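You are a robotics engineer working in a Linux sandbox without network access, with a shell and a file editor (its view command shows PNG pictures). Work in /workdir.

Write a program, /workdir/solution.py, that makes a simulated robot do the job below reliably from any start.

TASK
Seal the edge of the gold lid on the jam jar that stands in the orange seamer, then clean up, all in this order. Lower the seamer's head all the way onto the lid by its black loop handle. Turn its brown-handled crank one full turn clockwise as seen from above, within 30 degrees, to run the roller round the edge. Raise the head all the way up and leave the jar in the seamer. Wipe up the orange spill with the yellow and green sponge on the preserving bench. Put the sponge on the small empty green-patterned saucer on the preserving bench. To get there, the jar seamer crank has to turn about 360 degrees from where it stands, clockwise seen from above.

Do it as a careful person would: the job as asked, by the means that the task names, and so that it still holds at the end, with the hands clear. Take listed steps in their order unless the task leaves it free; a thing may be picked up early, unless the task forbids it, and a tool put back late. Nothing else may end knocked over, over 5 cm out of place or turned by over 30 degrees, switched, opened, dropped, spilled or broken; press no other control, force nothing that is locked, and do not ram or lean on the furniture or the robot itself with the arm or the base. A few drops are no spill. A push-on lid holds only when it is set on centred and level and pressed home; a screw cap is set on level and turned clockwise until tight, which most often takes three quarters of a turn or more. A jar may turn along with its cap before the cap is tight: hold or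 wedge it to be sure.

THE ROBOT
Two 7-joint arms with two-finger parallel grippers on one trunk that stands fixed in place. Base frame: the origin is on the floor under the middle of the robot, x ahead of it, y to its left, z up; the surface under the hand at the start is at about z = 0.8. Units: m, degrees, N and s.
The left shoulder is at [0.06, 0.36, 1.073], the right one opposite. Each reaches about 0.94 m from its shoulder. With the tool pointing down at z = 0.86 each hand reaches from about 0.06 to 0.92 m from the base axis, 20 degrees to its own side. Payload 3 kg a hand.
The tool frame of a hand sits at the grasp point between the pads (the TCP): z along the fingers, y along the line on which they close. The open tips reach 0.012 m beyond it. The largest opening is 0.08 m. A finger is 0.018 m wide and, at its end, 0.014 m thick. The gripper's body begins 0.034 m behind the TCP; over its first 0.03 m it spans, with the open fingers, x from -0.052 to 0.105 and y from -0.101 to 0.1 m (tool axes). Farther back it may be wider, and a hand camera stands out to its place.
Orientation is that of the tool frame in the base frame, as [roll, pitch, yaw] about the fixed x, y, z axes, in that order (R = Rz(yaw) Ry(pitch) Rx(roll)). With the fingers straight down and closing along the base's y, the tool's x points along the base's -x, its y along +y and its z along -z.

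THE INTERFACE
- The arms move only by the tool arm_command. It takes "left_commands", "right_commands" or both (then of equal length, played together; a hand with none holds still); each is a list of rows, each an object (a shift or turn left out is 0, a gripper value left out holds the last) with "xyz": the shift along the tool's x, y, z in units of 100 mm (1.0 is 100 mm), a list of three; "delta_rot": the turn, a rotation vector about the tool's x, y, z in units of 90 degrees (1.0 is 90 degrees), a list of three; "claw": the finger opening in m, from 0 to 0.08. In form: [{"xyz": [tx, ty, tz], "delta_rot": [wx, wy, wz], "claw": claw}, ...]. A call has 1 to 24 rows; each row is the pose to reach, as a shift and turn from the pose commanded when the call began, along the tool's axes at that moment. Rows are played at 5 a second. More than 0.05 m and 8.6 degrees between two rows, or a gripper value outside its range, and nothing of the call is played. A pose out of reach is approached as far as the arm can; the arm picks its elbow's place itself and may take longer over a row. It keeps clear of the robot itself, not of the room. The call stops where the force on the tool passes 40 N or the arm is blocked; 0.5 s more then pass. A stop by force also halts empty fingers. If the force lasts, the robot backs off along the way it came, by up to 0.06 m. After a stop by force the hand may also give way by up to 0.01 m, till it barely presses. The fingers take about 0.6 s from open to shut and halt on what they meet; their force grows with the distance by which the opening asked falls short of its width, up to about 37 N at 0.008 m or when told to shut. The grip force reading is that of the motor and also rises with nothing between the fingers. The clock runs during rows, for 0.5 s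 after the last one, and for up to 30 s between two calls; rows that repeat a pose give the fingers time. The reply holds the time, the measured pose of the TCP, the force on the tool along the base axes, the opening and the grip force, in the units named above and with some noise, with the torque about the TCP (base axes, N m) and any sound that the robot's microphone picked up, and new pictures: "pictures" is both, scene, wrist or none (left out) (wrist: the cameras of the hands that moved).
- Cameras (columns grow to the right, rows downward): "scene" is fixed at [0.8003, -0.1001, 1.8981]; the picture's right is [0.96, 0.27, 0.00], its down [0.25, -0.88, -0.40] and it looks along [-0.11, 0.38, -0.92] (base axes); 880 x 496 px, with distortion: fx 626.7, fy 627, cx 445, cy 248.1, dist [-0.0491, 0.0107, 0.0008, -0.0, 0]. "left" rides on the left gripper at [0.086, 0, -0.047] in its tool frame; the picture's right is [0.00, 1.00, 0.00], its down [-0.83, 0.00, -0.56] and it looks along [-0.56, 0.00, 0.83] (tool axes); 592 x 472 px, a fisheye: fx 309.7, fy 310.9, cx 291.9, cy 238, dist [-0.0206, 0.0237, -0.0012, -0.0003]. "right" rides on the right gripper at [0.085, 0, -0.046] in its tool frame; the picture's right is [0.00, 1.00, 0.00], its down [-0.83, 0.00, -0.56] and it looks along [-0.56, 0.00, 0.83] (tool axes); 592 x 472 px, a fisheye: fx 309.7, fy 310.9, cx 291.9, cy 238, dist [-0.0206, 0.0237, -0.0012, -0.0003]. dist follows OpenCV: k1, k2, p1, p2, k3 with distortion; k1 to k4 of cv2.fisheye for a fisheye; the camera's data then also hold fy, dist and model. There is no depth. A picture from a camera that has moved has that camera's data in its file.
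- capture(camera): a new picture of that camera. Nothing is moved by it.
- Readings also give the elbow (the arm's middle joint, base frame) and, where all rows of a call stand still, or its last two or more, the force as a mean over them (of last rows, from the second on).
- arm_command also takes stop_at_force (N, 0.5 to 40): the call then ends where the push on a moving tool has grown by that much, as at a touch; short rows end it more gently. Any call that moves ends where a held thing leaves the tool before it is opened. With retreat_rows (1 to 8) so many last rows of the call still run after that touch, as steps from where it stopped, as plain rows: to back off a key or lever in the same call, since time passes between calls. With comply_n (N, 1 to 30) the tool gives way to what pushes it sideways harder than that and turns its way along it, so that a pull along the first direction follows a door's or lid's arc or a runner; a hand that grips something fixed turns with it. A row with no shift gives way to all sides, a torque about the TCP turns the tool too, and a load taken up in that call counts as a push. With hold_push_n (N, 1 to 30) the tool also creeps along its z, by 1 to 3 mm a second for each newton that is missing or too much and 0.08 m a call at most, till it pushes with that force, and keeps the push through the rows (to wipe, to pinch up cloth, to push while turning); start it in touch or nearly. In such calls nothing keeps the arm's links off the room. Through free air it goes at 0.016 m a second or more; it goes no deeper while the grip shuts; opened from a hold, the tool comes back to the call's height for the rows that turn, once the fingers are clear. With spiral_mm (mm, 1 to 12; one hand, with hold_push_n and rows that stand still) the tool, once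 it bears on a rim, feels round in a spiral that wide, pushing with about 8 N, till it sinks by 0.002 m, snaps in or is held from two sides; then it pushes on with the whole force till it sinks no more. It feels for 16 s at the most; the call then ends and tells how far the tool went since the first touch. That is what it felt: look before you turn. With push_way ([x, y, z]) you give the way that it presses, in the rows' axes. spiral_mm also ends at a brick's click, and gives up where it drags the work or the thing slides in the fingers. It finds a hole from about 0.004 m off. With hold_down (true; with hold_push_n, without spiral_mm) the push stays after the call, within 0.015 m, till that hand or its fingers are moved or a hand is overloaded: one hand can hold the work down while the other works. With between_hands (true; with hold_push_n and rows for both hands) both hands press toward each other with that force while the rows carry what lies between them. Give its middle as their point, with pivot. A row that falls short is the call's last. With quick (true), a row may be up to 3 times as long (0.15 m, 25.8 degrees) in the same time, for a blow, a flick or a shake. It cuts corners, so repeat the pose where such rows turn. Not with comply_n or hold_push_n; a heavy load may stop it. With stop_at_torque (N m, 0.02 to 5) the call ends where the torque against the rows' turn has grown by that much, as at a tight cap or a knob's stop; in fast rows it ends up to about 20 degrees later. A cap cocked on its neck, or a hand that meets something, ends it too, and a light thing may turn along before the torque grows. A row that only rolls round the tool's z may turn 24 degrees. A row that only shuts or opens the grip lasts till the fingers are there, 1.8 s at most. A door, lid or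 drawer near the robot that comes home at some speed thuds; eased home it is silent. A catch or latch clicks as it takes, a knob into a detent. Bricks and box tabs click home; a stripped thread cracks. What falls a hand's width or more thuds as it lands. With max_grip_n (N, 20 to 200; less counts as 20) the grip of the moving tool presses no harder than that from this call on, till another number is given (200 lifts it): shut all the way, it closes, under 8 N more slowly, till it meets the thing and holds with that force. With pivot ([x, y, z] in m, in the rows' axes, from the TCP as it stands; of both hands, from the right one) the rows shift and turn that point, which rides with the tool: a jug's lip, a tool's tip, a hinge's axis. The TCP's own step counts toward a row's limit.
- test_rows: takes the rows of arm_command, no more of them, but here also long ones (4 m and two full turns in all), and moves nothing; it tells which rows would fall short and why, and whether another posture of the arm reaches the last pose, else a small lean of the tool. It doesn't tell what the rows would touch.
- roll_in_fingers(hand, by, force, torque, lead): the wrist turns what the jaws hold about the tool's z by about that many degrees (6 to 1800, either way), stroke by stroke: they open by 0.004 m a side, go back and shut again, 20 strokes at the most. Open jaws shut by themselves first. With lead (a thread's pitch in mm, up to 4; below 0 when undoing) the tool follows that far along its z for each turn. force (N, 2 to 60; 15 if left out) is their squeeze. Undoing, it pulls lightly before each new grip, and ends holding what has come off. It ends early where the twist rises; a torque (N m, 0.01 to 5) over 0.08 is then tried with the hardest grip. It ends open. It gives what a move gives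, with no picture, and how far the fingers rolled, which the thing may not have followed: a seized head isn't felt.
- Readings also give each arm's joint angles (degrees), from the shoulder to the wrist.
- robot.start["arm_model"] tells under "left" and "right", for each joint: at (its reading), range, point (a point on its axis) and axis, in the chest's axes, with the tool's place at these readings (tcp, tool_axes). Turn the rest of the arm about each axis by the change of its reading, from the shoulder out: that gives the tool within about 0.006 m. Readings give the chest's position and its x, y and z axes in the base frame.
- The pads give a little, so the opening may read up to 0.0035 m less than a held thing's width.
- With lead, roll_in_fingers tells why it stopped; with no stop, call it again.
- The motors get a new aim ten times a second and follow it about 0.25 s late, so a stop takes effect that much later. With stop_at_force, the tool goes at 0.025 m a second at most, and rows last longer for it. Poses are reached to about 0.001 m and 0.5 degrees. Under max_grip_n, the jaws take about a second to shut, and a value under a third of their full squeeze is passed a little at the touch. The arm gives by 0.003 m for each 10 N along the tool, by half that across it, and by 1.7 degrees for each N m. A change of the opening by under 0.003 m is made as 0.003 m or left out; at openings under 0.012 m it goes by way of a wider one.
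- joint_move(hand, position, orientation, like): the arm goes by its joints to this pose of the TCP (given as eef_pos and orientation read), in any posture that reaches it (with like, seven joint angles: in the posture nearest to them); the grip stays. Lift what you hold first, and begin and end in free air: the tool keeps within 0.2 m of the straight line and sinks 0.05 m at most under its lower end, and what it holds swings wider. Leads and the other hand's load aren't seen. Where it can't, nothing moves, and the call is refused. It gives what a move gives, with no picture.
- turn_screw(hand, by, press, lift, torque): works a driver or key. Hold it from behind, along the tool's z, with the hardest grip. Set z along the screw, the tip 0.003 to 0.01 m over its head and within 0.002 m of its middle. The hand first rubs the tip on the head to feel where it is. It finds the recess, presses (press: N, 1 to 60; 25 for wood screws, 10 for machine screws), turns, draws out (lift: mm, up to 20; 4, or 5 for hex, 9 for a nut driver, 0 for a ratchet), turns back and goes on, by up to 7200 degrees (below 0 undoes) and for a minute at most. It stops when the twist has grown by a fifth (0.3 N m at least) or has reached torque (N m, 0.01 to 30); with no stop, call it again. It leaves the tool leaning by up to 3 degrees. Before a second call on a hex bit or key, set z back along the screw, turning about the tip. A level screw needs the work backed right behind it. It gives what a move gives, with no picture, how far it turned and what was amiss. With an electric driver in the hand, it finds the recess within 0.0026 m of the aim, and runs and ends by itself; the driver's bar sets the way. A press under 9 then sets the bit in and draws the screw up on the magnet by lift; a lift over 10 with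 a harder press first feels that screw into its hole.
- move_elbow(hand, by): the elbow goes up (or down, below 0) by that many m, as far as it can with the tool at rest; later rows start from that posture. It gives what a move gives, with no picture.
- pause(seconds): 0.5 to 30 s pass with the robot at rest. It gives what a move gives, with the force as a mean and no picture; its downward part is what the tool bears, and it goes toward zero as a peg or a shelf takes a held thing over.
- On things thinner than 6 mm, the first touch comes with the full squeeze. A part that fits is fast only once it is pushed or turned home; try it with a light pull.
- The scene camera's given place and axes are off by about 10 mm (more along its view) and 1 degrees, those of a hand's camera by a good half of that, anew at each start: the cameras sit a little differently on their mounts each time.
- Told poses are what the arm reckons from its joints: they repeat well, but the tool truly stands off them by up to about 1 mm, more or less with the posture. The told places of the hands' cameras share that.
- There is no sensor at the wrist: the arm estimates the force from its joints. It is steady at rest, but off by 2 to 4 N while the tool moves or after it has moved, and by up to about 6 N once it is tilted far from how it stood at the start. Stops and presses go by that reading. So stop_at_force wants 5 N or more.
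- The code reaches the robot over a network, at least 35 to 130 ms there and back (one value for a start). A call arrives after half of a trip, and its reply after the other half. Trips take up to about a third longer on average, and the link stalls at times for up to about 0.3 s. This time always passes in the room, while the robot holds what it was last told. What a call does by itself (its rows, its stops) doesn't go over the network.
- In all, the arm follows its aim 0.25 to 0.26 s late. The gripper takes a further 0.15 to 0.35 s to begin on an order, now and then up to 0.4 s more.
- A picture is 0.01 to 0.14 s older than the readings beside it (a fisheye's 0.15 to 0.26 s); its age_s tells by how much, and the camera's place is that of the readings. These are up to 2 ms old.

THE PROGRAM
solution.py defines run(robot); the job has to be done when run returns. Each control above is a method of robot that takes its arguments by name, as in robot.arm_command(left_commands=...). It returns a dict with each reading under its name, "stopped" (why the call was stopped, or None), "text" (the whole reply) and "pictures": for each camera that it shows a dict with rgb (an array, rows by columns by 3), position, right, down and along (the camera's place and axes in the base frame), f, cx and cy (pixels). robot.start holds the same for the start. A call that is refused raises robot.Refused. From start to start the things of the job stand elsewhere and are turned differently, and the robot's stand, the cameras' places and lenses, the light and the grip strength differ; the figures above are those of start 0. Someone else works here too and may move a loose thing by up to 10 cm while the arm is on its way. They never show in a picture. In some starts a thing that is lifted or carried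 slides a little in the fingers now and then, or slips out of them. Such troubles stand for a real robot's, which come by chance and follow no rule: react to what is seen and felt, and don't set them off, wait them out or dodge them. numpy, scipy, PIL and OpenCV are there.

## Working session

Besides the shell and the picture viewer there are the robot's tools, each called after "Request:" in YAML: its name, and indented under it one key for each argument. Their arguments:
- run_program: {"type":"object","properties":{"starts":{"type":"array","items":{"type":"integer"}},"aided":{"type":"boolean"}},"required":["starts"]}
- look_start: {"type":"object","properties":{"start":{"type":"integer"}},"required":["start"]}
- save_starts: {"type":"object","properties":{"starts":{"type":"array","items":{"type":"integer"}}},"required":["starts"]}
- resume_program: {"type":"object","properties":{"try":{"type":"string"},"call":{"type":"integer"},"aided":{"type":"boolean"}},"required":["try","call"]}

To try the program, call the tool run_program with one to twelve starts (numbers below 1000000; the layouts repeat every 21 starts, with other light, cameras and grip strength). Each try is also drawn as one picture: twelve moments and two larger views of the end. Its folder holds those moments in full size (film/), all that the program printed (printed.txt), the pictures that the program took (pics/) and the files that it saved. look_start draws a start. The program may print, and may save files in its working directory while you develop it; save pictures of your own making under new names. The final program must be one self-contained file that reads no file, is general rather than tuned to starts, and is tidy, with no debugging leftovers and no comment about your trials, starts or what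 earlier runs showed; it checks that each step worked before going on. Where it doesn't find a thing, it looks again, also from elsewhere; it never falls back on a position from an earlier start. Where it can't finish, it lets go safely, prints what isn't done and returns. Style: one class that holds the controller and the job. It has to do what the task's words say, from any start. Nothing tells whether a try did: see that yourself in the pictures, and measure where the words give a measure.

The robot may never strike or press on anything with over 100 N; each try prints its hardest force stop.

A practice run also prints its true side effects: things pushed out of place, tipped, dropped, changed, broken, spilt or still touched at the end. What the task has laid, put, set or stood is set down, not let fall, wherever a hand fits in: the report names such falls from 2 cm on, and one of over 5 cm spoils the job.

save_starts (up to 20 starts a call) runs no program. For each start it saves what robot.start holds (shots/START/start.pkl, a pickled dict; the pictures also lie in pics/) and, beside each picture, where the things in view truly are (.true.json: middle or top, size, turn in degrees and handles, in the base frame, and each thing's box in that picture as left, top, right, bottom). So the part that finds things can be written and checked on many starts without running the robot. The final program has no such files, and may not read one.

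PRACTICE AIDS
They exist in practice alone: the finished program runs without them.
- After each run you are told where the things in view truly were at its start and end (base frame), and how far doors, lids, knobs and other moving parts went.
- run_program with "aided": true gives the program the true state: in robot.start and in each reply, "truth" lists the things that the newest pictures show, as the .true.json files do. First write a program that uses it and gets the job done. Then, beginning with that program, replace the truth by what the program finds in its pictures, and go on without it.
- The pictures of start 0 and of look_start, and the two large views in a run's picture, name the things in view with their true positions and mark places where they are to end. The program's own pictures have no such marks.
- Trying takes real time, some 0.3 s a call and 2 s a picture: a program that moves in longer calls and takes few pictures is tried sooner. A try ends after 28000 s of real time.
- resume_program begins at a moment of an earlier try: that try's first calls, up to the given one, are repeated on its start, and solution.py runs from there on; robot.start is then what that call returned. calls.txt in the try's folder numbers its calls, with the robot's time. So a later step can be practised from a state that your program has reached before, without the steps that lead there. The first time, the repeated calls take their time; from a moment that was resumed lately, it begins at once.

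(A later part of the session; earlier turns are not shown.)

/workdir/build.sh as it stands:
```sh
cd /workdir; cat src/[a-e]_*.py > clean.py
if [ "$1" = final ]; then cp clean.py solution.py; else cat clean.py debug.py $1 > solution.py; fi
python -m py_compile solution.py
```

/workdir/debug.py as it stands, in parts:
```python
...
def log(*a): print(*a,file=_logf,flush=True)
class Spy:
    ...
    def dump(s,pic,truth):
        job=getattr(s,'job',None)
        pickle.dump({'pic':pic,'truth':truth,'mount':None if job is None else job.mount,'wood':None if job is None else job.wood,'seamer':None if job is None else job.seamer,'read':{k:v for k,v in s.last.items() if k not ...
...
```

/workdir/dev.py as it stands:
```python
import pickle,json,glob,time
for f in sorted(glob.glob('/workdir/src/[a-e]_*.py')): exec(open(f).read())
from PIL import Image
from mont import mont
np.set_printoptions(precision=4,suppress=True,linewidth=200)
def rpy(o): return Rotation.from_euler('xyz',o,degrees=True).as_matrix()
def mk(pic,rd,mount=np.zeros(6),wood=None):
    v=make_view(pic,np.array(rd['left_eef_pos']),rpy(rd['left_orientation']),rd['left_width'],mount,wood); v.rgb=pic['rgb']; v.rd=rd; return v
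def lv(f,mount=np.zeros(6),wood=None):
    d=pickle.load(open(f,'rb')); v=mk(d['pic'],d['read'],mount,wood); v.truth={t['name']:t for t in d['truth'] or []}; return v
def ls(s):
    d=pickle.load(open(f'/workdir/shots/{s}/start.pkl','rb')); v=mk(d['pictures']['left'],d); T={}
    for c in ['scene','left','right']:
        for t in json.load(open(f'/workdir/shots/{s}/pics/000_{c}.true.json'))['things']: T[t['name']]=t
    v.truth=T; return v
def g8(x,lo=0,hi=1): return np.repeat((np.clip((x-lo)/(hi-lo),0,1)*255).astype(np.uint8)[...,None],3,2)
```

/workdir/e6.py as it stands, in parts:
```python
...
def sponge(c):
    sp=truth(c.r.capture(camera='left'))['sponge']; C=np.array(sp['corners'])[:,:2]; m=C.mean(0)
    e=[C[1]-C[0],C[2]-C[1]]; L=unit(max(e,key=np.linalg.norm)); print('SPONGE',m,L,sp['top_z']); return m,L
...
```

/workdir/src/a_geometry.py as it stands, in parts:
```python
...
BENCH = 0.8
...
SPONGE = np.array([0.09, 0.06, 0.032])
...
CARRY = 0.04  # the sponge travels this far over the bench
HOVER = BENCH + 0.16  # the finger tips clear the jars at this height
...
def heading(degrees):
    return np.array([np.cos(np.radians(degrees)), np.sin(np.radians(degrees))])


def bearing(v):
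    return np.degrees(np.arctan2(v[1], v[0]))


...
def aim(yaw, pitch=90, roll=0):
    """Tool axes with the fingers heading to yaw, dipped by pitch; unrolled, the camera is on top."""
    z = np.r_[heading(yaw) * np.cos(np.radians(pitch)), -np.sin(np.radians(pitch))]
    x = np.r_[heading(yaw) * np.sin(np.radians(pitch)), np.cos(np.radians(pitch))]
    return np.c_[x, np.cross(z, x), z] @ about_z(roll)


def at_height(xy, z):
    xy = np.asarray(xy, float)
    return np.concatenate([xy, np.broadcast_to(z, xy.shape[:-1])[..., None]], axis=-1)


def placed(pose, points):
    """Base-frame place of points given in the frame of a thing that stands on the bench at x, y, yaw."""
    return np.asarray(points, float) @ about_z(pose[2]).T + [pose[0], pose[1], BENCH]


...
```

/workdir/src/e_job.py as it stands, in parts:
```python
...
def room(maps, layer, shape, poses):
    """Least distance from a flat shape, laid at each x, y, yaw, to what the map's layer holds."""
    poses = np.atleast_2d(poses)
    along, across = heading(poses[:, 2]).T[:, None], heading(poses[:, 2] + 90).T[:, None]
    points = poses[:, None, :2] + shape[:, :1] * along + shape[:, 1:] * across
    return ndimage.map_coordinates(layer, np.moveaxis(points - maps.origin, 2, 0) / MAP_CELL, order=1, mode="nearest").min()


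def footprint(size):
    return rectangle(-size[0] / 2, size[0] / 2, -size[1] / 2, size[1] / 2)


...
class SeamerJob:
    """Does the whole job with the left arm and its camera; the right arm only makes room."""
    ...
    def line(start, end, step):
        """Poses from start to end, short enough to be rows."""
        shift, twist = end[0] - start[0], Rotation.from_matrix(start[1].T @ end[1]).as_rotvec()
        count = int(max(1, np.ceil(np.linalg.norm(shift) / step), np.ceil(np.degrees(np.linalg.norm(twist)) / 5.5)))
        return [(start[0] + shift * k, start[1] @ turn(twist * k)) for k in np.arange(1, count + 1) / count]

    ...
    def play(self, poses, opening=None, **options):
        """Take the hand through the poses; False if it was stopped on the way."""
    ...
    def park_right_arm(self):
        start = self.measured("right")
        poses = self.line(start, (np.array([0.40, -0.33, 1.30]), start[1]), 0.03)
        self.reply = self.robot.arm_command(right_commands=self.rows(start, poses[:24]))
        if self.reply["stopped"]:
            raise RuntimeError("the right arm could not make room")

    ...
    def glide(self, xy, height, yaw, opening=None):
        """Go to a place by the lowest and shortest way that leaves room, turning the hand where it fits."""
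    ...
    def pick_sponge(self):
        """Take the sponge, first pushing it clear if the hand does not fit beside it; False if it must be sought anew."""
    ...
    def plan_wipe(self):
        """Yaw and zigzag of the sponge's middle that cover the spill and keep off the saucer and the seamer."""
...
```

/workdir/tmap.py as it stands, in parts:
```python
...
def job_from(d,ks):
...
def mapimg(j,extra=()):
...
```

Request:
run_program:
  starts: [0,3,6,7,8,9,10,11,12,14]
  aided: true

```text
start 0: the program ran to its end; ended at 341 s after 185 calls; force stops 0; side effects: none; picture: runs/016_start0/film.png
truly, at the start (base frame, m): jar seamer head middle [0.89, 0.247, 1.027], slid to 0.04 (shut 0.0, open 0.106); jar seamer crank middle [0.797, 0.233, 1.099], turned to 0.0 degrees (shut 0.0, open 360.0); sponge middle [0.531, 0.21, 0.816]; saucer middle [0.538, 0.019, 0.809], turned -98.0 degrees
truly, at the end (base frame, m): jar seamer head middle [0.89, 0.247, 1.067], slid to 0.0 (shut 0.0, open 0.106); jar seamer crank middle [0.797, 0.231, 1.139], turned to 358.3 degrees (shut 0.0, open 360.0); sponge middle [0.537, 0.018, 0.822]; saucer middle [0.538, 0.019, 0.809], turned -98.0 degrees; open apricot jam jar middle [0.58, 0.39, 0.853], turned -90.0 degrees; fruit dryer dial middle [0.671, -0.4, 1.078], turned to 0.0 degrees (shut 0.0, open 180.0); canning lid middle [0.86, 0.24, 0.93], turned 0.0 degrees; open apricot jam jar middle [0.86, 0.24, 0.873], turned 0.0 degrees
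truly, parts that move: jar seamer head slides from 0 (shut) to 106 (open) mm: 40 at the start, -0 to 104.2 on the way, 0 at the end; jar seamer crank turns from 0 (shut) to 360 (open) degrees: 0 at the start, -0.3 to 358.3 on the way, 358.3 at the end; fruit dryer dial turns from 0 (shut) to 180 (open) degrees: 0 at the start, 0 to 0 on the way, 0 at the end; tomato press crank turns from 0 (shut) to 360 (open) degrees: -0 at the start, -0 to -0 on the way, -0 at the end; fruit dryer door turns from 0 (shut) to 115 (open) degrees: 0 at the start, 0 to 0 on the way, 0 at the end; fruit dryer top tray slides from 0 (shut) to 190 (open) mm: 0 at the start, 0 to 0 on the way, 0 at the end
The lid is sealed, the spill is wiped up and the sponge lies on the saucer.

start 3: the program ran to its end; ended at 337 s after 186 calls; force stops 0; side effects: none; picture: runs/016_start3/film.png
truly, at the start (base frame, m): jar seamer head middle [0.94, 0.297, 1.027], slid to 0.04 (shut 0.0, open 0.106); jar seamer crank middle [0.847, 0.283, 1.099], turned to 0.0 degrees (shut 0.0, open 360.0); sponge middle [0.571, 0.289, 0.816]; saucer middle [0.691, 0.051, 0.809], turned 177.0 degrees
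truly, at the end (base frame, m): jar seamer head middle [0.94, 0.297, 1.067], slid to 0.0 (shut 0.0, open 0.106); jar seamer crank middle [0.847, 0.28, 1.139], turned to 358.2 degrees (shut 0.0, open 360.0); sponge middle [0.691, 0.05, 0.822]; saucer middle [0.691, 0.051, 0.809], turned 177.0 degrees; open apricot jam jar middle [0.63, 0.44, 0.853], turned -90.0 degrees; fruit dryer dial middle [0.721, -0.35, 1.078], turned to 0.0 degrees (shut 0.0, open 180.0); canning lid middle [0.91, 0.29, 0.93], turned 0.0 degrees; open apricot jam jar middle [0.91, 0.29, 0.873], turned 0.0 degrees
truly, parts that move: jar seamer head slides from 0 (shut) to 106 (open) mm: 40 at the start, -0 to 104.2 on the way, 0 at the end; jar seamer crank turns from 0 (shut) to 360 (open) degrees: 0 at the start, 0 to 358.2 on the way, 358.2 at the end; fruit dryer dial turns from 0 (shut) to 180 (open) degrees: 0 at the start, 0 to 0 on the way, 0 at the end; tomato press crank turns from 0 (shut) to 360 (open) degrees: -0 at the start, -0 to -0 on the way, -0 at the end; fruit dryer door turns from 0 (shut) to 115 (open) degrees: 0 at the start, 0 to 0 on the way, 0 at the end; fruit dryer bottom tray slides from 0 (shut) to 190 (open) mm: 0 at the start, 0 to 0 on the way, 0 at the end; fruit dryer top tray slides from 0 (shut) to 190 (open) mm: 0 at the start, 0 to 0 on the way, 0 at the end
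The lid is sealed, the spill is wiped up and the sponge lies on the saucer.

start 6: the program ran to its end; ended at 347 s after 188 calls; force stops 0; side effects: none; picture: runs/016_start6/film.png
truly, at the start (base frame, m): jar seamer head middle [0.94, 0.297, 1.027], slid to 0.04 (shut 0.0, open 0.106); jar seamer crank middle [0.847, 0.283, 1.099], turned to 0.0 degrees (shut 0.0, open 360.0); sponge middle [0.559, 0.333, 0.816]; saucer middle [0.65, 0.06, 0.809], turned 0.0 degrees; fruit dryer dial middle [0.721, -0.35, 1.078], turned to 0.0 degrees (shut 0.0, open 180.0)
truly, at the end (base frame, m): jar seamer head middle [0.94, 0.297, 1.067], slid to 0.0 (shut 0.0, open 0.106); jar seamer crank middle [0.847, 0.283, 1.139], turned to 360.3 degrees (shut 0.0, open 360.0); sponge middle [0.649, 0.063, 0.822]; saucer middle [0.65, 0.06, 0.809], turned 0.0 degrees; open apricot jam jar middle [0.63, 0.44, 0.853], turned -90.0 degrees; fruit dryer dial middle [0.721, -0.35, 1.078], turned to 0.0 degrees (shut 0.0, open 180.0); canning lid middle [0.91, 0.29, 0.93], turned 0.0 degrees; open apricot jam jar middle [0.91, 0.29, 0.873], turned 0.0 degrees
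truly, parts that move: jar seamer head slides from 0 (shut) to 106 (open) mm: 40 at the start, 0 to 104.2 on the way, 0 at the end; jar seamer crank turns from 0 (shut) to 360 (open) degrees: 0 at the start, 0 to 360.3 on the way, 360.3 at the end; fruit dryer dial turns from 0 (shut) to 180 (open) degrees: 0 at the start, 0 to 0 on the way, 0 at the end; tomato press crank turns from 0 (shut) to 360 (open) degrees: -0 at the start, -0 to -0 on the way, -0 at the end; fruit dryer door turns from 0 (shut) to 115 (open) degrees: 0 at the start, 0 to 0 on the way, 0 at the end; fruit dryer top tray slides from 0 (shut) to 190 (open) mm: 0 at the start, 0 to 0 on the way, 0 at the end
The lid is sealed, the spill is wiped up and the sponge lies on the saucer.

start 7: the program ran to its end; ended at 337 s after 190 calls; force stops 0; side effects: none; picture: runs/016_start7/film.png
truly, at the start (base frame, m): jar seamer head middle [0.94, 0.297, 1.027], slid to 0.04 (shut 0.0, open 0.106); jar seamer crank middle [0.847, 0.283, 1.099], turned to 0.0 degrees (shut 0.0, open 360.0); sponge middle [0.751, 0.519, 0.816]; saucer middle [0.68, 0.066, 0.809], turned 167.0 degrees
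truly, at the end (base frame, m): jar seamer head middle [0.94, 0.297, 1.067], slid to 0.0 (shut 0.0, open 0.106); jar seamer crank middle [0.847, 0.281, 1.139], turned to 358.6 degrees (shut 0.0, open 360.0); sponge middle [0.679, 0.065, 0.822]; saucer middle [0.68, 0.066, 0.809], turned 167.0 degrees; open apricot jam jar middle [0.63, 0.44, 0.853], turned -90.0 degrees; fruit dryer dial middle [0.721, -0.35, 1.078], turned to 0.0 degrees (shut 0.0, open 180.0); canning lid middle [0.91, 0.29, 0.93], turned 0.0 degrees; open apricot jam jar middle [0.91, 0.29, 0.873], turned 0.0 degrees
truly, parts that move: jar seamer head slides from 0 (shut) to 106 (open) mm: 40 at the start, -0 to 104.2 on the way, 0 at the end; jar seamer crank turns from 0 (shut) to 360 (open) degrees: 0 at the start, 0 to 358.6 on the way, 358.6 at the end; fruit dryer dial turns from 0 (shut) to 180 (open) degrees: 0 at the start, 0 to 0 on the way, 0 at the end; tomato press crank turns from 0 (shut) to 360 (open) degrees: -0 at the start, -0 to -0 on the way, -0 at the end; fruit dryer door turns from 0 (shut) to 115 (open) degrees: 0 at the start, 0 to 0 on the way, 0 at the end; fruit dryer top tray slides from 0 (shut) to 190 (open) mm: 0 at the start, 0 to 0 on the way, 0 at the end
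The lid is sealed, the spill is wiped up and the sponge lies on the saucer.

start 8: the program ran to its end; ended at 353 s after 188 calls; force stops 0; side effects: none; picture: runs/016_start8/film.png
truly, at the start (base frame, m): jar seamer head middle [0.94, 0.297, 1.027], slid to 0.04 (shut 0.0, open 0.106); jar seamer crank middle [0.847, 0.283, 1.099], turned to 0.0 degrees (shut 0.0, open 360.0); sponge middle [0.59, 0.317, 0.816]; saucer middle [0.599, 0.074, 0.809], turned -83.0 degrees
truly, at the end (base frame, m): jar seamer head middle [0.94, 0.297, 1.067], slid to 0.0 (shut 0.0, open 0.106); jar seamer crank middle [0.847, 0.28, 1.139], turned to 357.8 degrees (shut 0.0, open 360.0); sponge middle [0.6, 0.072, 0.822]; saucer middle [0.599, 0.074, 0.809], turned -83.0 degrees; open apricot jam jar middle [0.63, 0.44, 0.853], turned -90.0 degrees; fruit dryer dial middle [0.721, -0.35, 1.078], turned to 0.0 degrees (shut 0.0, open 180.0); canning lid middle [0.91, 0.29, 0.93], turned 0.0 degrees; open apricot jam jar middle [0.91, 0.29, 0.873], turned 0.0 degrees
truly, parts that move: jar seamer head slides from 0 (shut) to 106 (open) mm: 40 at the start, -0 to 104.2 on the way, 0 at the end; jar seamer crank turns from 0 (shut) to 360 (open) degrees: 0 at the start, 0 to 357.8 on the way, 357.8 at the end; fruit dryer dial turns from 0 (shut) to 180 (open) degrees: 0 at the start, 0 to 0 on the way, 0 at the end; tomato press crank turns from 0 (shut) to 360 (open) degrees: -0 at the start, -0 to -0 on the way, -0 at the end; fruit dryer door turns from 0 (shut) to 115 (open) degrees: 0 at the start, 0 to 0 on the way, 0 at the end; fruit dryer top tray slides from 0 (shut) to 190 (open) mm: 0 at the start, 0 to 0 on the way, 0 at the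 end
The lid is sealed, the spill is wiped up and the sponge lies on the saucer.

start 9: the program ran to its end; ended at 363 s after 201 calls; force stops 0; side effects: none; picture: runs/016_start9/film.png
truly, at the start (base frame, m): jar seamer head middle [0.89, 0.297, 1.027], slid to 0.04 (shut 0.0, open 0.106); jar seamer crank middle [0.797, 0.283, 1.099], turned to 0.0 degrees (shut 0.0, open 360.0); sponge middle [0.698, 0.379, 0.816]; saucer middle [0.547, 0.074, 0.809], turned -171.0 degrees
truly, at the end (base frame, m): jar seamer head middle [0.89, 0.297, 1.067], slid to 0.0 (shut 0.0, open 0.106); jar seamer crank middle [0.797, 0.281, 1.139], turned to 358.7 degrees (shut 0.0, open 360.0); sponge middle [0.546, 0.076, 0.822]; saucer middle [0.547, 0.074, 0.809], turned -171.0 degrees; open apricot jam jar middle [0.58, 0.44, 0.853], turned -90.0 degrees; fruit dryer dial middle [0.671, -0.35, 1.078], turned to 0.0 degrees (shut 0.0, open 180.0); canning lid middle [0.86, 0.29, 0.93], turned 0.0 degrees; open apricot jam jar middle [0.86, 0.29, 0.873], turned 0.0 degrees
truly, parts that move: jar seamer head slides from 0 (shut) to 106 (open) mm: 40 at the start, -0 to 104.2 on the way, 0 at the end; jar seamer crank turns from 0 (shut) to 360 (open) degrees: 0 at the start, 0 to 358.7 on the way, 358.7 at the end; fruit dryer dial turns from 0 (shut) to 180 (open) degrees: 0 at the start, 0 to 0 on the way, 0 at the end; tomato press crank turns from 0 (shut) to 360 (open) degrees: -0 at the start, -0 to -0 on the way, -0 at the end; fruit dryer door turns from 0 (shut) to 115 (open) degrees: 0 at the start, 0 to 0 on the way, 0 at the end; fruit dryer bottom tray slides from 0 (shut) to 190 (open) mm: 0 at the start, 0 to 0 on the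 way, 0 at the end; fruit dryer middle tray slides from 0 (shut) to 190 (open) mm: 0 at the start, 0 to 0 on the way, 0 at the end; fruit dryer top tray slides from 0 (shut) to 190 (open) mm: 0 at the start, 0 to 0 on the way, 0 at the end
The lid is sealed, the spill is wiped up and the sponge lies on the saucer.

start 10: the program ran to its end; ended at 339 s after 186 calls; force stops 0; side effects: none; picture: runs/016_start10/film.png
truly, at the start (base frame, m): jar seamer head middle [0.94, 0.297, 1.027], slid to 0.04 (shut 0.0, open 0.106); jar seamer crank middle [0.847, 0.283, 1.099], turned to 0.0 degrees (shut 0.0, open 360.0); sponge middle [0.562, 0.278, 0.816]; saucer middle [0.65, 0.06, 0.809], turned 0.0 degrees; fruit dryer dial middle [0.721, -0.35, 1.078], turned to 0.0 degrees (shut 0.0, open 180.0)
truly, at the end (base frame, m): jar seamer head middle [0.94, 0.297, 1.067], slid to 0.0 (shut 0.0, open 0.106); jar seamer crank middle [0.847, 0.281, 1.139], turned to 358.6 degrees (shut 0.0, open 360.0); sponge middle [0.651, 0.063, 0.822]; saucer middle [0.65, 0.06, 0.809], turned 0.0 degrees; open apricot jam jar middle [0.63, 0.44, 0.853], turned -90.0 degrees; fruit dryer dial middle [0.721, -0.35, 1.078], turned to 0.0 degrees (shut 0.0, open 180.0); canning lid middle [0.91, 0.29, 0.93], turned 0.0 degrees; open apricot jam jar middle [0.91, 0.29, 0.873], turned 0.0 degrees
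truly, parts that move: jar seamer head slides from 0 (shut) to 106 (open) mm: 40 at the start, -0 to 104.2 on the way, 0 at the end; jar seamer crank turns from 0 (shut) to 360 (open) degrees: 0 at the start, 0 to 358.6 on the way, 358.6 at the end; fruit dryer dial turns from 0 (shut) to 180 (open) degrees: 0 at the start, 0 to 0 on the way, 0 at the end; tomato press crank turns from 0 (shut) to 360 (open) degrees: -0 at the start, -0 to -0 on the way, -0 at the end; fruit dryer door turns from 0 (shut) to 115 (open) degrees: 0 at the start, 0 to 0 on the way, 0 at the end; fruit dryer top tray slides from 0 (shut) to 190 (open) mm: 0 at the start, 0 to 0 on the way, 0 at the end
The lid is sealed, the spill is wiped up and the sponge lies on the saucer.

start 11: the program ran to its end; ended at 343 s after 190 calls; force stops 0; side effects: none; picture: runs/016_start11/film.png
truly, at the start (base frame, m): jar seamer head middle [0.89, 0.347, 1.027], slid to 0.04 (shut 0.0, open 0.106); jar seamer crank middle [0.797, 0.333, 1.099], turned to 0.0 degrees (shut 0.0, open 360.0); sponge middle [0.533, 0.333, 0.816]; saucer middle [0.552, 0.128, 0.809], turned -90.0 degrees
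truly, at the end (base frame, m): jar seamer head middle [0.89, 0.347, 1.067], slid to 0.0 (shut 0.0, open 0.106); jar seamer crank middle [0.797, 0.331, 1.139], turned to 358.7 degrees (shut 0.0, open 360.0); sponge middle [0.552, 0.127, 0.822]; saucer middle [0.552, 0.128, 0.809], turned -90.0 degrees; open apricot jam jar middle [0.58, 0.49, 0.853], turned -90.0 degrees; fruit dryer dial middle [0.671, -0.3, 1.078], turned to 0.0 degrees (shut 0.0, open 180.0); canning lid middle [0.86, 0.34, 0.93], turned 0.0 degrees; open apricot jam jar middle [0.86, 0.34, 0.873], turned 0.0 degrees
truly, parts that move: jar seamer head slides from 0 (shut) to 106 (open) mm: 40 at the start, -0 to 104.2 on the way, 0 at the end; jar seamer crank turns from 0 (shut) to 360 (open) degrees: 0 at the start, 0 to 358.7 on the way, 358.7 at the end; fruit dryer dial turns from 0 (shut) to 180 (open) degrees: 0 at the start, 0 to 0 on the way, 0 at the end; tomato press crank turns from 0 (shut) to 360 (open) degrees: -0 at the start, -0 to -0 on the way, -0 at the end; fruit dryer door turns from 0 (shut) to 115 (open) degrees: 0 at the start, 0 to 0 on the way, 0 at the end; fruit dryer bottom tray slides from 0 (shut) to 190 (open) mm: 0 at the start, 0 to 0 on the way, 0 at the end; fruit dryer middle tray slides from 0 (shut) to 190 (open) mm: 0 at the start, 0 to 0 on the way, 0 at the end; fruit dryer top tray slides from 0 (shut) to 190 (open) mm: 0 at the start, 0 to 0 on the way, 0 at the end
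The lid is sealed, the spill is wiped up and the sponge lies on the saucer.

start 12: the program ran to its end; ended at 337 s after 184 calls; force stops 0; side effects: none; picture: runs/016_start12/film.png
truly, at the start (base frame, m): jar seamer head middle [0.94, 0.297, 1.027], slid to 0.04 (shut 0.0, open 0.106); jar seamer crank middle [0.847, 0.283, 1.099], turned to 0.0 degrees (shut 0.0, open 360.0); sponge middle [0.56, 0.222, 0.816]; saucer middle [0.65, 0.06, 0.809], turned 0.0 degrees; fruit dryer dial middle [0.721, -0.35, 1.078], turned to 0.0 degrees (shut 0.0, open 180.0)
truly, at the end (base frame, m): jar seamer head middle [0.94, 0.297, 1.067], slid to 0.0 (shut 0.0, open 0.106); jar seamer crank middle [0.847, 0.28, 1.139], turned to 357.6 degrees (shut 0.0, open 360.0); sponge middle [0.65, 0.061, 0.822]; saucer middle [0.65, 0.06, 0.809], turned 0.0 degrees; open apricot jam jar middle [0.63, 0.44, 0.853], turned -90.0 degrees; fruit dryer dial middle [0.721, -0.35, 1.078], turned to 0.0 degrees (shut 0.0, open 180.0); canning lid middle [0.91, 0.29, 0.93], turned 0.0 degrees; open apricot jam jar middle [0.91, 0.29, 0.873], turned 0.0 degrees
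truly, parts that move: jar seamer head slides from 0 (shut) to 106 (open) mm: 40 at the start, -0 to 104.2 on the way, 0 at the end; jar seamer crank turns from 0 (shut) to 360 (open) degrees: 0 at the start, -1.1 to 357.6 on the way, 357.6 at the end; fruit dryer dial turns from 0 (shut) to 180 (open) degrees: 0 at the start, 0 to 0 on the way, 0 at the end; tomato press crank turns from 0 (shut) to 360 (open) degrees: -0 at the start, -0 to -0 on the way, -0 at the end; fruit dryer door turns from 0 (shut) to 115 (open) degrees: 0 at the start, 0 to 0 on the way, 0 at the end; fruit dryer top tray slides from 0 (shut) to 190 (open) mm: 0 at the start, 0 to 0 on the way, 0 at the end
The lid is sealed, the spill is wiped up and the sponge lies on the saucer.

start 14: the program ran to its end; ended at 366 s after 194 calls; force stops 0; side effects: none; picture: runs/016_start14/film.png
truly, at the start (base frame, m): jar seamer head middle [0.89, 0.247, 1.027], slid to 0.04 (shut 0.0, open 0.106); jar seamer crank middle [0.797, 0.233, 1.099], turned to 0.0 degrees (shut 0.0, open 360.0); sponge middle [0.595, 0.277, 0.816]; saucer middle [0.543, 0.027, 0.809], turned 12.0 degrees; fruit dryer dial middle [0.671, -0.4, 1.078], turned to 0.0 degrees (shut 0.0, open 180.0); fruit dryer door middle [0.674, -0.306, 0.925], turned to 0.0 degrees (shut 0.0, open 115.0); open apricot jam jar middle [0.58, 0.39, 0.853], turned -90.0 degrees; salt bag middle [0.943, -0.104, 1.489], turned -83.0 degrees
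truly, at the end (base frame, m): jar seamer head middle [0.89, 0.247, 1.067], slid to 0.0 (shut 0.0, open 0.106); jar seamer crank middle [0.797, 0.23, 1.139], turned to 358.0 degrees (shut 0.0, open 360.0); sponge middle [0.542, 0.027, 0.822]; saucer middle [0.543, 0.027, 0.809], turned 12.0 degrees; open apricot jam jar middle [0.58, 0.39, 0.853], turned -90.0 degrees; fruit dryer dial middle [0.671, -0.4, 1.078], turned to 0.0 degrees (shut 0.0, open 180.0); canning lid middle [0.86, 0.24, 0.93], turned 0.0 degrees; open apricot jam jar middle [0.86, 0.24, 0.873], turned 0.0 degrees
truly, parts that move: jar seamer head slides from 0 (shut) to 106 (open) mm: 40 at the start, -0 to 104.2 on the way, 0 at the end; jar seamer crank turns from 0 (shut) to 360 (open) degrees: 0 at the start, 0 to 358 on the way, 358 at the end; fruit dryer dial turns from 0 (shut) to 180 (open) degrees: 0 at the start, 0 to 0 on the way, 0 at the end; fruit dryer door turns from 0 (shut) to 115 (open) degrees: 0 at the start, 0 to 0 on the way, 0 at the end; tomato press crank turns from 0 (shut) to 360 (open) degrees: -0 at the start, -0 to -0 on the way, -0 at the end; fruit dryer top tray slides from 0 (shut) to 190 (open) mm: 0 at the start, 0 to 0 on the way, 0 at the end
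The lid is sealed, the spill is wiped up and the sponge lies on the saucer.
```

```bash
cd /workdir && cat > scan.py <<'EOF'
import sys,re,glob,ast
import numpy as np
for d in sys.argv[1:]:
    L=open(d+'/log.txt').read().split('\n')
    ev=[]; last={}; ez=9; fm=0; wmin=9; cnt={}
    for l in L:
        m=re.match(r'(\d+) PIC (w\d+) (\S+) (\[.*\])',l)
        if m:
            for n,c in ast.literal_eval(m.group(4)):
                if n in last and np.linalg.norm(np.subtract(c,last[n]))>0.004 and not re.search('wipe|put_on',m.group(3)): ev.append(f'{m.group(2)}:{n}{last[n][:2]}>{c[:2]}')
                last[n]=c
            k=m.group(3).split('<')[-1]; cnt[k]=cnt.get(k,0)+1
        m=re.match(r'(\d+) (\S+) t (\S+) p (\[.*?\]) F (\[.*?\]) w (\S+) e (\[.*?\])',l)
        if m:
            ez=min(ez,ast.literal_eval(m.group(7))[2]); fm=max(fm,np.linalg.norm(ast.literal_eval(m.group(5))))
            if re.search('wipe|put_on',m.group(2)): wmin=min(wmin,float(m.group(6)))
            if 'stopped' in l and 'as much as was asked' not in l: ev.append('STOP '+l[:40]+l[l.index('stopped'):])
            elif 'stopped' in l and not re.search('push_head|feel<wipe|feel<release',l): ev.append('touch@'+m.group(1)+m.group(2)+m.group(4))
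            elif 'stopped' not in l and re.search(r"\['",l): ev.append('NOTE '+m.group(1)+l[l.index("['"):])
    print(d[5:],'elbow',ez,'F',round(fm),'w',wmin,' '.join(f'{k[:6]}{v}' for k,v in cnt.items()),ev)
EOF
python scan.py runs/016_*
```

```text
016_start0 elbow 1.2 F 29 w 0.0241 find_s5 lower_2 turn_c2 raise_2 survey6 pick_s2 wipe1 put_on1 ['w19:spo[0.538, 0.018]>[0.537, 0.018]']
016_start10 elbow 1.12 F 29 w 0.0265 find_s5 lower_2 turn_c2 raise_2 survey6 pick_s2 wipe1 put_on1 ['w19:spo[0.651, 0.063]>[0.651, 0.063]']
016_start11 elbow 1.11 F 26 w 0.0243 find_s5 lower_2 turn_c2 raise_2 survey6 pick_s3 wipe1 put_on1 ['w16:spo[0.533, 0.333]>[0.581, 0.311]', 'w20:spo[0.552, 0.127]>[0.552, 0.127]']
016_start12 elbow 1.11 F 30 w 0.0254 find_s5 lower_2 turn_c2 raise_2 survey6 pick_s2 wipe1 put_on1 ['w19:spo[0.65, 0.061]>[0.65, 0.061]']
016_start14 elbow 1.2 F 23 w 0.023 find_s5 lower_2 turn_c2 raise_2 survey6 pick_s3 wipe1 put_on1 ['w16:spo[0.595, 0.277]>[0.676, 0.279]', 'w20:spo[0.541, 0.028]>[0.542, 0.027]']
016_start3 elbow 1.1 F 25 w 0.0225 find_s5 lower_2 turn_c2 raise_2 survey6 pick_s2 wipe1 put_on1 ['w19:spo[0.691, 0.05]>[0.691, 0.05]']
016_start6 elbow 1.11 F 28 w 0.0241 find_s5 lower_2 turn_c2 raise_2 survey6 pick_s2 wipe1 put_on1 ['w19:spo[0.649, 0.063]>[0.649, 0.063]']
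016_start7 elbow 1.11 F 24 w 0.0236 find_s5 lower_2 turn_c2 raise_2 survey6 pick_s2 wipe1 put_on1 ['w19:spo[0.678, 0.065]>[0.679, 0.065]']
016_start8 elbow 1.11 F 26 w 0.0241 find_s5 lower_2 turn_c2 raise_2 survey6 pick_s2 wipe1 put_on1 ['w19:spo[0.601, 0.072]>[0.6, 0.072]']
016_start9 elbow 1.2 F 23 w 0.0255 find_s5 lower_2 turn_c2 raise_2 survey6 pick_s3 wipe1 put_on1 ['w16:spo[0.698, 0.379]>[0.758, 0.439]', 'w20:spo[0.545, 0.076]>[0.546, 0.076]']
```

```bash
cd /workdir && ls -ld --time-style=full-iso runs/01[3-6]_* | awk '{print $7,$9}' | sort | cut -c1-8,19- | tr '\n' ';'; echo; cat > tail.sh <<'EOF'
awk "/$2/{f=1} f" $1/log.txt | sed 's/size=(\[0.09 , 0.06 , 0.032\]), //; s/\[0.0, 35[0-9.]*\] //; s/ e \[[^]]*\]//; s/ q \[[^]]*\]//; s/namespace//; s/move<sweep<//; s/stopped in row/STOP/' | cut -c1-150 | head -${3:-40}
EOF
sh tail.sh runs/016_start11 'PIC w14' 24
```

```text
16:19:04 runs/013_start2;16:35:21 runs/014_start20;16:36:04 runs/014_start18;16:36:12 runs/014_start13;16:40:50 runs/014_start5;17:35:33 runs/015_start5;17:36:48 runs/015_start13;17:37:29 runs/015_start18;17:38:07 runs/015_start1;17:39:06 runs/015_start20;17:39:34 runs/015_start4;18:21:57 runs/016_start3;18:22:19 runs/016_start12;18:22:19 runs/016_start10;18:22:24 runs/016_start11;18:23:06 runs/016_start7;18:23:45 runs/016_start8;18:24:33 runs/016_start0;18:24:58 runs/016_start14;18:25:01 runs/016_start6;18:25:18 runs/016_start9;
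144 PIC w14 look<survey [('spo', [0.533, 0.333, 0.816]), ('sau', [0.552, 0.128, 0.809])]
   = find_saucer ([0.5529, 0.1264])
   = find_sponge (pose=([ 0.5327, 0.3294, 154.6581]), base=(0.0), fit=(0.9142335766423357))
   = find_sponge (pose=([ 0.5346, 0.3317, 155.3288]), base=(0.0), fit=(0.9335548172757475))
   = find_sponge (pose=([ 0.5345, 0.3312, 155.4347]), base=(0.0), fit=(0.9496086105675147))
   = find_spill [(30.3, [0.652, 0.267]), (2.0, [0.773, 0.32]), (1.1, [0.879, 0.25]), (1.0, [0.908, 0.251])]
   = find_spill [(30.2, [0.652, 0.267]), (1.2, [0.772, 0.316])]
   = best_nudge (([0.4654, 0.3628]), ([0.5218, 0.337 ]), (245.4347339373304))
145 glide<nudge_sponge<pick_sponge t 262.2 p [0.5409, 0.3774, 0.9598] F [0.6, 0.0, 1.6] w 0.08 
146 glide<nudge_sponge<pick_sponge t 265.2 p [0.4649, 0.3628, 0.9601] F [0.2, 0.3, 1.5] w 0.0 
148 PIC w15 look<sponge_stayed<nudge_sponge<pick_sponge [('spo', [0.533, 0.333, 0.816]), ('sau', [0.552, 0.128, 0.809])]
   = find_sponge (pose=([ 0.5339, 0.3324, 155.4828]), base=(0.0), fit=(0.9508325591367112))
149 feel<nudge_sponge<pick_sponge t 272.7 p [0.465, 0.3622, 0.8189] F [1.6, -0.1, 3.8] w 0.0 
150 feel<nudge_sponge<pick_sponge t 275.7 p [0.5216, 0.3372, 0.8186] F [-0.3, 1.1, 2.5] w 0.0 
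151 move<nudge_sponge<pick_sponge t 276.7 p [0.5164, 0.3394, 0.8187] F [1.5, 0.7, 0.7] w 0.0 
152 nudge_sponge<pick_sponge t 278.5 p [0.5157, 0.3391, 0.9596] F [0.7, 0.7, 1.3] w 0.0 
153 glide<pick_sponge t 282.7 p [0.5796, 0.3117, 0.9603] F [0.0, 0.4, 0.4] w 0.0798 
155 PIC w16 look<sponge_stayed<pick_sponge [('spo', [0.581, 0.311, 0.816]), ('sau', [0.552, 0.128, 0.809])]
   = find_sponge (pose=([ 0.5825, 0.3101, 154.4057]), base=(0.0), fit=(0.940559904471275))
156 pick_sponge t 284.9 p [0.5795, 0.3117, 0.9603] F [0.0, 0.0, 0.3] w 0.0798 
157 feel<pick_sponge t 288.8 p [0.5789, 0.3112, 0.8772] F [1.7, 1.2, 3.3] w 0.0798 
159 PIC w17 look<sponge_stayed<pick_sponge [('spo', [0.581, 0.311, 0.816]), ('sau', [0.552, 0.128, 0.809])]
   = find_sponge (pose=([ 0.5822, 0.31 , 155.3913]), base=(0.0), fit=(0.952031340684852))
160 feel<pick_sponge t 292.8 p [0.5792, 0.3114, 0.822] F [0.7, 2.9, 2.6] w 0.0798 
```

```bash
cd /workdir && nproc && cat > mc.py <<'EOF'
import sys,copy,os
exec(open('tmap.py').read().split("if __name__")[0])
class Fake(SeamerJob):
    def move(s,position,axes=None,opening=None,step=0): s.position=np.array(position,float)
    def sweep(s,xy,height,yaw,opening=None):
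        s.trace.append((np.r_[s.position,s.yaw],np.r_[xy,height,yaw],s.carrying)); s.position=np.r_[xy,height]; s.yaw=yaw
    def feel(s,position,force):
        s.trace.append((np.r_[s.position,s.yaw],np.r_[position,s.yaw],s.carrying)); s.position=np.array(position,float); return not s.carrying
    def measured(s,hand='left'): return s.position,None
    def grip(s,o,force=None): s.w=max(o,0.024); return s.w
    def opening(s): return s.w
    def sponge_stayed(s): return True
    def nudge_sponge(s,*a): s.nudges+=1; SeamerJob.nudge_sponge(s,*a)
def trial(j0,pose,saucer=None):
    j=Fake.__new__(Fake); j.__dict__=dict(j0.__dict__); j.sponge=copy.deepcopy(j0.sponge); j.sponge.pose=np.array(pose); j.sponge.base=0
    j.position=placed(j.seamer,[-0.32,0.04,0.36]); j.yaw=190.; j.trace=[]; j.carrying=False; j.nudges=0; j.w=.08
    try:
        if not j.pick_sponge(): return 'nopick',j
        yaw,path=j.plan_wipe(); j.glide(path[0],j.grip_height+CARRY,yaw)
    except RuntimeError as e: return str(e),j
    high=any(c and b[2]>.9 for a,b,c in j.trace)
    return ('high' if high else 'ok')+str(j.nudges),j
def load():
    if os.path.exists('v/jobs.pkl'): 
        out={}
        for k,dct in pickle.load(open('v/jobs.pkl','rb')).items():
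            j=SeamerJob.__new__(SeamerJob); j.__dict__=dct; out[k]=j
        return out
    out={d:job_from(d,[12,13,14])[0] for d in sorted(glob.glob('runs/01[356]_*'))}
    pickle.dump({k:j.__dict__ for k,j in out.items()},open('v/jobs.pkl','wb')); return out
def one(a):
    d,seed=a; j0=J[d]; rng=np.random.default_rng(seed)
    for _ in range(200):
        pose=j0.sponge.pose+np.r_[rng.uniform(.03,.1)*heading(rng.uniform(0,360)),rng.uniform(-30,30)]
        if room(j0.maps,j0.maps.slide,footprint(SPONGE),pose)>0.003: break
    r,j=trial(j0,pose); return d,pose,r,pose-j0.seamer
if __name__=='__main__':
    J=load()
    from multiprocessing import Pool
    from collections import Counter
    with Pool() as p: R=p.map(one,[(d,1000*i+k) for i,d in enumerate(J) for k in range(int(sys.argv[1]))])
    print(Counter(r[2] for r in R)); pickle.dump(R,open('v/mc.pkl','wb'))
    j=J['runs/016_start3']; ex=[]
    for d,pose,r,rel in R:
        if not r.startswith('ok'): ex.append((np.c_[np.linspace(-.015,.015,8),np.zeros(8)],rel+j.seamer,(255,0,0) if r.startswith('high') else (0,0,255) if 'fit' in r else (0,0,0)))
    cv2.imwrite('v/a.png',cv2.resize(mapimg(j,ex)[100:500,50:550],None,fx=2,fy=2))
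EOF
time OMP_NUM_THREADS=1 python mc.py 30
```

```text
2
Counter({'ok0': 288, 'high0': 73, 'ok1': 67, 'the hand does not fit round the sponge': 49, 'high1': 32, 'ok2': 1})
real	1m49.621s
user	2m26.529s
sys	0m8.839s
```

View /workdir/v/a.png

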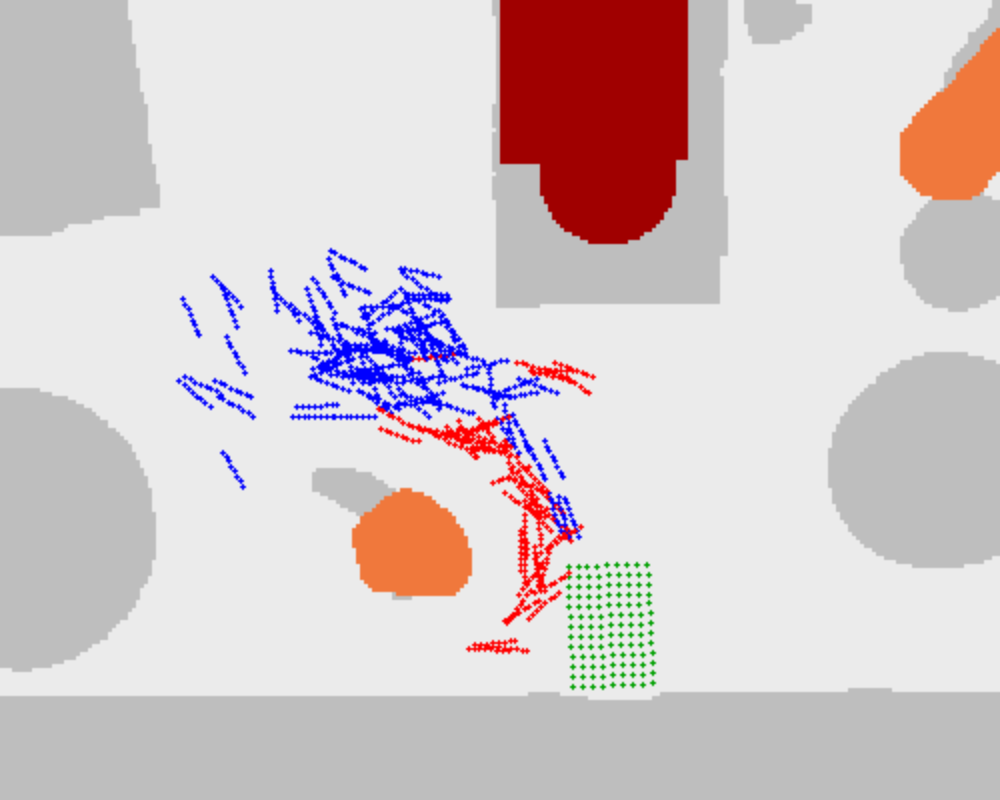

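```bash
cd /workdir && cat > e20.py <<'EOF'

def run(robot):
    s=Spy(robot); j=s.job=SeamerJob(s)
    j.park_right_arm()
    def sp():
        j.reply=j.robot.pause(seconds=0.5)
        r=s.r.capture(camera='left'); pickle.dump({'pic':r['pictures']['left'],'truth':r['truth'],'read':{k:v for k,v in j.reply.items() if k not in('pictures','truth')}},open('w%02d.pkl'%s.k,'wb')); s.k+=1
        t=[t for t in r['truth'] if t['name']=='sponge'][0]
        c=np.array(t['corners']); a,b=c[1]-c[0],c[2]-c[1]
        l=a if np.linalg.norm(a)>np.linalg.norm(b) else b
        return np.r_[t['centre'][:2],bearing(l)%180]
    t=[t for t in robot.start['truth'] if t['name']=='sponge'][0]
    j.yaw=180; j.sweep(np.array(t['centre'][:2]),HOVER+.05,180,opening=0.0)
    p=sp()
    for off,vec,dyaw,depth in (((0,0),(0.05,-0.03),0,0.006),((0,0.02),(0,0.0),0,0.006),((0.03,0),(0.0,-0.04),0,0.009),((0,0),(-0.04,0.03),40,0.009),((0.02,0.02),(0.03,0.03),0,0.004)):
        c=p[:2]+off[0]*heading(p[2])+off[1]*heading(p[2]+90)
        v=np.array(vec) if np.any(vec) else 0.04*heading(p[2]+90)
        j.sweep(c,BENCH+0.06,180)
        free=j.feel(at_height(c,BENCH+0.032+0.012-depth),8)
        z=j.measured()[0][2]; F=j.reply['left_ft_force']
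        j.play(j.line((j.position,j.axes),(j.position+np.r_[v,0],aim(180+dyaw)),0.005))
        F2=j.reply['left_ft_force']; j.yaw=180+dyaw
        j.sweep(j.position[:2],HOVER,j.yaw)
        q=sp()
        print('off',off,'v',v.round(3),dyaw,'depth',depth,'free',free,'z',z,F,F2,'moved',(q-p).round(3)); p=q
EOF
sh build.sh e20.py
```

```text
(no output)
```

Request:
run_program:
  starts: [12,0]
  aided: true

```text
start 12: the program ran to its end; ended at 51 s after 34 calls; force stops 0; side effects: none; picture: runs/017_start12/film.png
truly, at the start (base frame, m): jar seamer head middle [0.94, 0.297, 1.027], slid to 0.04 (shut 0.0, open 0.106); jar seamer crank middle [0.847, 0.283, 1.099], turned to 0.0 degrees (shut 0.0, open 360.0); sponge middle [0.56, 0.222, 0.816]; saucer middle [0.65, 0.06, 0.809], turned 0.0 degrees; fruit dryer dial middle [0.721, -0.35, 1.078], turned to 0.0 degrees (shut 0.0, open 180.0)
truly, at the end (base frame, m): jar seamer head middle [0.94, 0.297, 1.027], slid to 0.04 (shut 0.0, open 0.106); jar seamer crank middle [0.847, 0.283, 1.099], turned to 0.0 degrees (shut 0.0, open 360.0); sponge middle [0.572, 0.202, 0.816]; saucer middle [0.65, 0.06, 0.809], turned 0.0 degrees; open apricot jam jar middle [0.63, 0.44, 0.853], turned -90.0 degrees; canning lid middle [0.91, 0.29, 0.93], turned 0.0 degrees; open apricot jam jar middle [0.91, 0.29, 0.873], turned 0.0 degrees; canning lid middle [0.85, 0.03, 0.803], turned 0.0 degrees; canning lid middle [0.6, -0.08, 0.803], turned -90.0 degrees; fruit dryer dial middle [0.721, -0.35, 1.078], turned to 0.0 degrees (shut 0.0, open 180.0); open apricot jam jar middle [0.95, 0.02, 0.853], turned 0.0 degrees; tomato middle [0.64, 0.677, 0.827], turned 0.0 degrees; tomato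 press crank middle [0.91, 0.584, 0.963], turned to -0.0 degrees (shut 0.0, open 360.0)
truly, parts that move: jar seamer head slides from 0 (shut) to 106 (open) mm: 40 at the start, 40 to 40 on the way, 40 at the end; jar seamer crank turns from 0 (shut) to 360 (open) degrees: 0 at the start, 0 to 0 on the way, 0 at the end; fruit dryer dial turns from 0 (shut) to 180 (open) degrees: 0 at the start, 0 to 0 on the way, 0 at the end; fruit dryer door turns from 0 (shut) to 115 (open) degrees: 0 at the start, 0 to 0 on the way, 0 at the end; tomato press crank turns from 0 (shut) to 360 (open) degrees: -0 at the start, -0 to -0 on the way, -0 at the end
off (0, 0) v [ 0.05 -0.03] 0 depth 0.006 free True z 0.8408 [-0.7, 0.4, 5.2] [-4.0, 2.0, 5.0] moved [ 0.048 -0.028  0.284]
off (0, 0.02) v [-0.018 -0.036] 0 depth 0.006 free True z 0.84 [-0.5, 0.0, 4.4] [1.7, -1.2, 1.5] moved [-0.002  0.005  4.599]
off (0.03, 0) v [ 0.   -0.04] 0 depth 0.009 free True z 0.8379 [0.2, 0.5, 5.8] [-1.4, 3.6, 7.0] moved [ 0.001 -0.027  8.112]
off (0, 0) v [-0.04  0.03] 40 depth 0.009 free True z 0.8385 [-0.4, 0.6, 7.7] [3.7, 0.1, 5.8] moved [  -0.036    0.029 -140.72 ]
off (0.02, 0.02) v [0.03 0.03] 0 depth 0.004 free True z 0.8416 [0.2, 0.6, 3.5] [-0.7, -0.2, 3.6] moved [0.001 0.001 0.855]

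start 0: the program ran to its end; ended at 51 s after 35 calls; force stops 0; side effects: none; picture: runs/017_start0/film.png
truly, at the start (base frame, m): jar seamer head middle [0.89, 0.247, 1.027], slid to 0.04 (shut 0.0, open 0.106); jar seamer crank middle [0.797, 0.233, 1.099], turned to 0.0 degrees (shut 0.0, open 360.0); sponge middle [0.531, 0.21, 0.816]; saucer middle [0.538, 0.019, 0.809], turned -98.0 degrees
truly, at the end (base frame, m): jar seamer head middle [0.89, 0.247, 1.027], slid to 0.04 (shut 0.0, open 0.106); jar seamer crank middle [0.797, 0.233, 1.099], turned to 0.0 degrees (shut 0.0, open 360.0); sponge middle [0.543, 0.178, 0.816]; saucer middle [0.538, 0.019, 0.809], turned -98.0 degrees; open apricot jam jar middle [0.58, 0.39, 0.853], turned -90.0 degrees; canning lid middle [0.86, 0.24, 0.93], turned 0.0 degrees; open apricot jam jar middle [0.86, 0.24, 0.873], turned 0.0 degrees; fruit dryer dial middle [0.671, -0.4, 1.078], turned to 0.0 degrees (shut 0.0, open 180.0); canning lid middle [0.8, -0.02, 0.803], turned 0.0 degrees; canning lid middle [0.55, -0.13, 0.803], turned -90.0 degrees; tomato press crank middle [0.86, 0.534, 0.963], turned to -0.0 degrees (shut 0.0, open 360.0); tomato middle [0.59, 0.627, 0.827], turned 0.0 degrees; open apricot jam jar middle [0.9, -0.03, 0.853], turned 0.0 degrees
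truly, parts that move: jar seamer head slides from 0 (shut) to 106 (open) mm: 40 at the start, 40 to 40 on the way, 40 at the end; jar seamer crank turns from 0 (shut) to 360 (open) degrees: 0 at the start, 0 to 0 on the way, 0 at the end; fruit dryer dial turns from 0 (shut) to 180 (open) degrees: 0 at the start, 0 to 0 on the way, 0 at the end; fruit dryer door turns from 0 (shut) to 115 (open) degrees: 0 at the start, 0 to 0 on the way, 0 at the end; tomato press crank turns from 0 (shut) to 360 (open) degrees: -0 at the start, -0 to -0 on the way, -0 at the end
off (0, 0) v [ 0.05 -0.03] 0 depth 0.006 free True z 0.8408 [1.2, -1.0, 5.3] [-3.0, 1.5, 4.3] moved [ 0.048 -0.029  0.608]
off (0, 0.02) v [-0.012 -0.038] 0 depth 0.006 free True z 0.8408 [-0.5, -0.6, 3.9] [1.2, -0.5, 3.1] moved [ 0.001  0.002 -0.   ]
off (0.03, 0) v [ 0.   -0.04] 0 depth 0.009 free False z 0.8418 [0.8, 0.5, 3.4] [2.0, 1.2, 3.1] moved [ 0.    -0.036  0.   ]
off (0, 0) v [-0.04  0.03] 40 depth 0.009 free True z 0.8378 [0.3, -1.5, 6.9] [3.8, -2.8, 7.0] moved [  -0.036    0.029 -140.903]
off (0.02, 0.02) v [0.03 0.03] 0 depth 0.004 free True z 0.8418 [-0.4, -0.2, 3.6] [0.2, -0.4, 3.0] moved [-0.001  0.002  0.589]
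```

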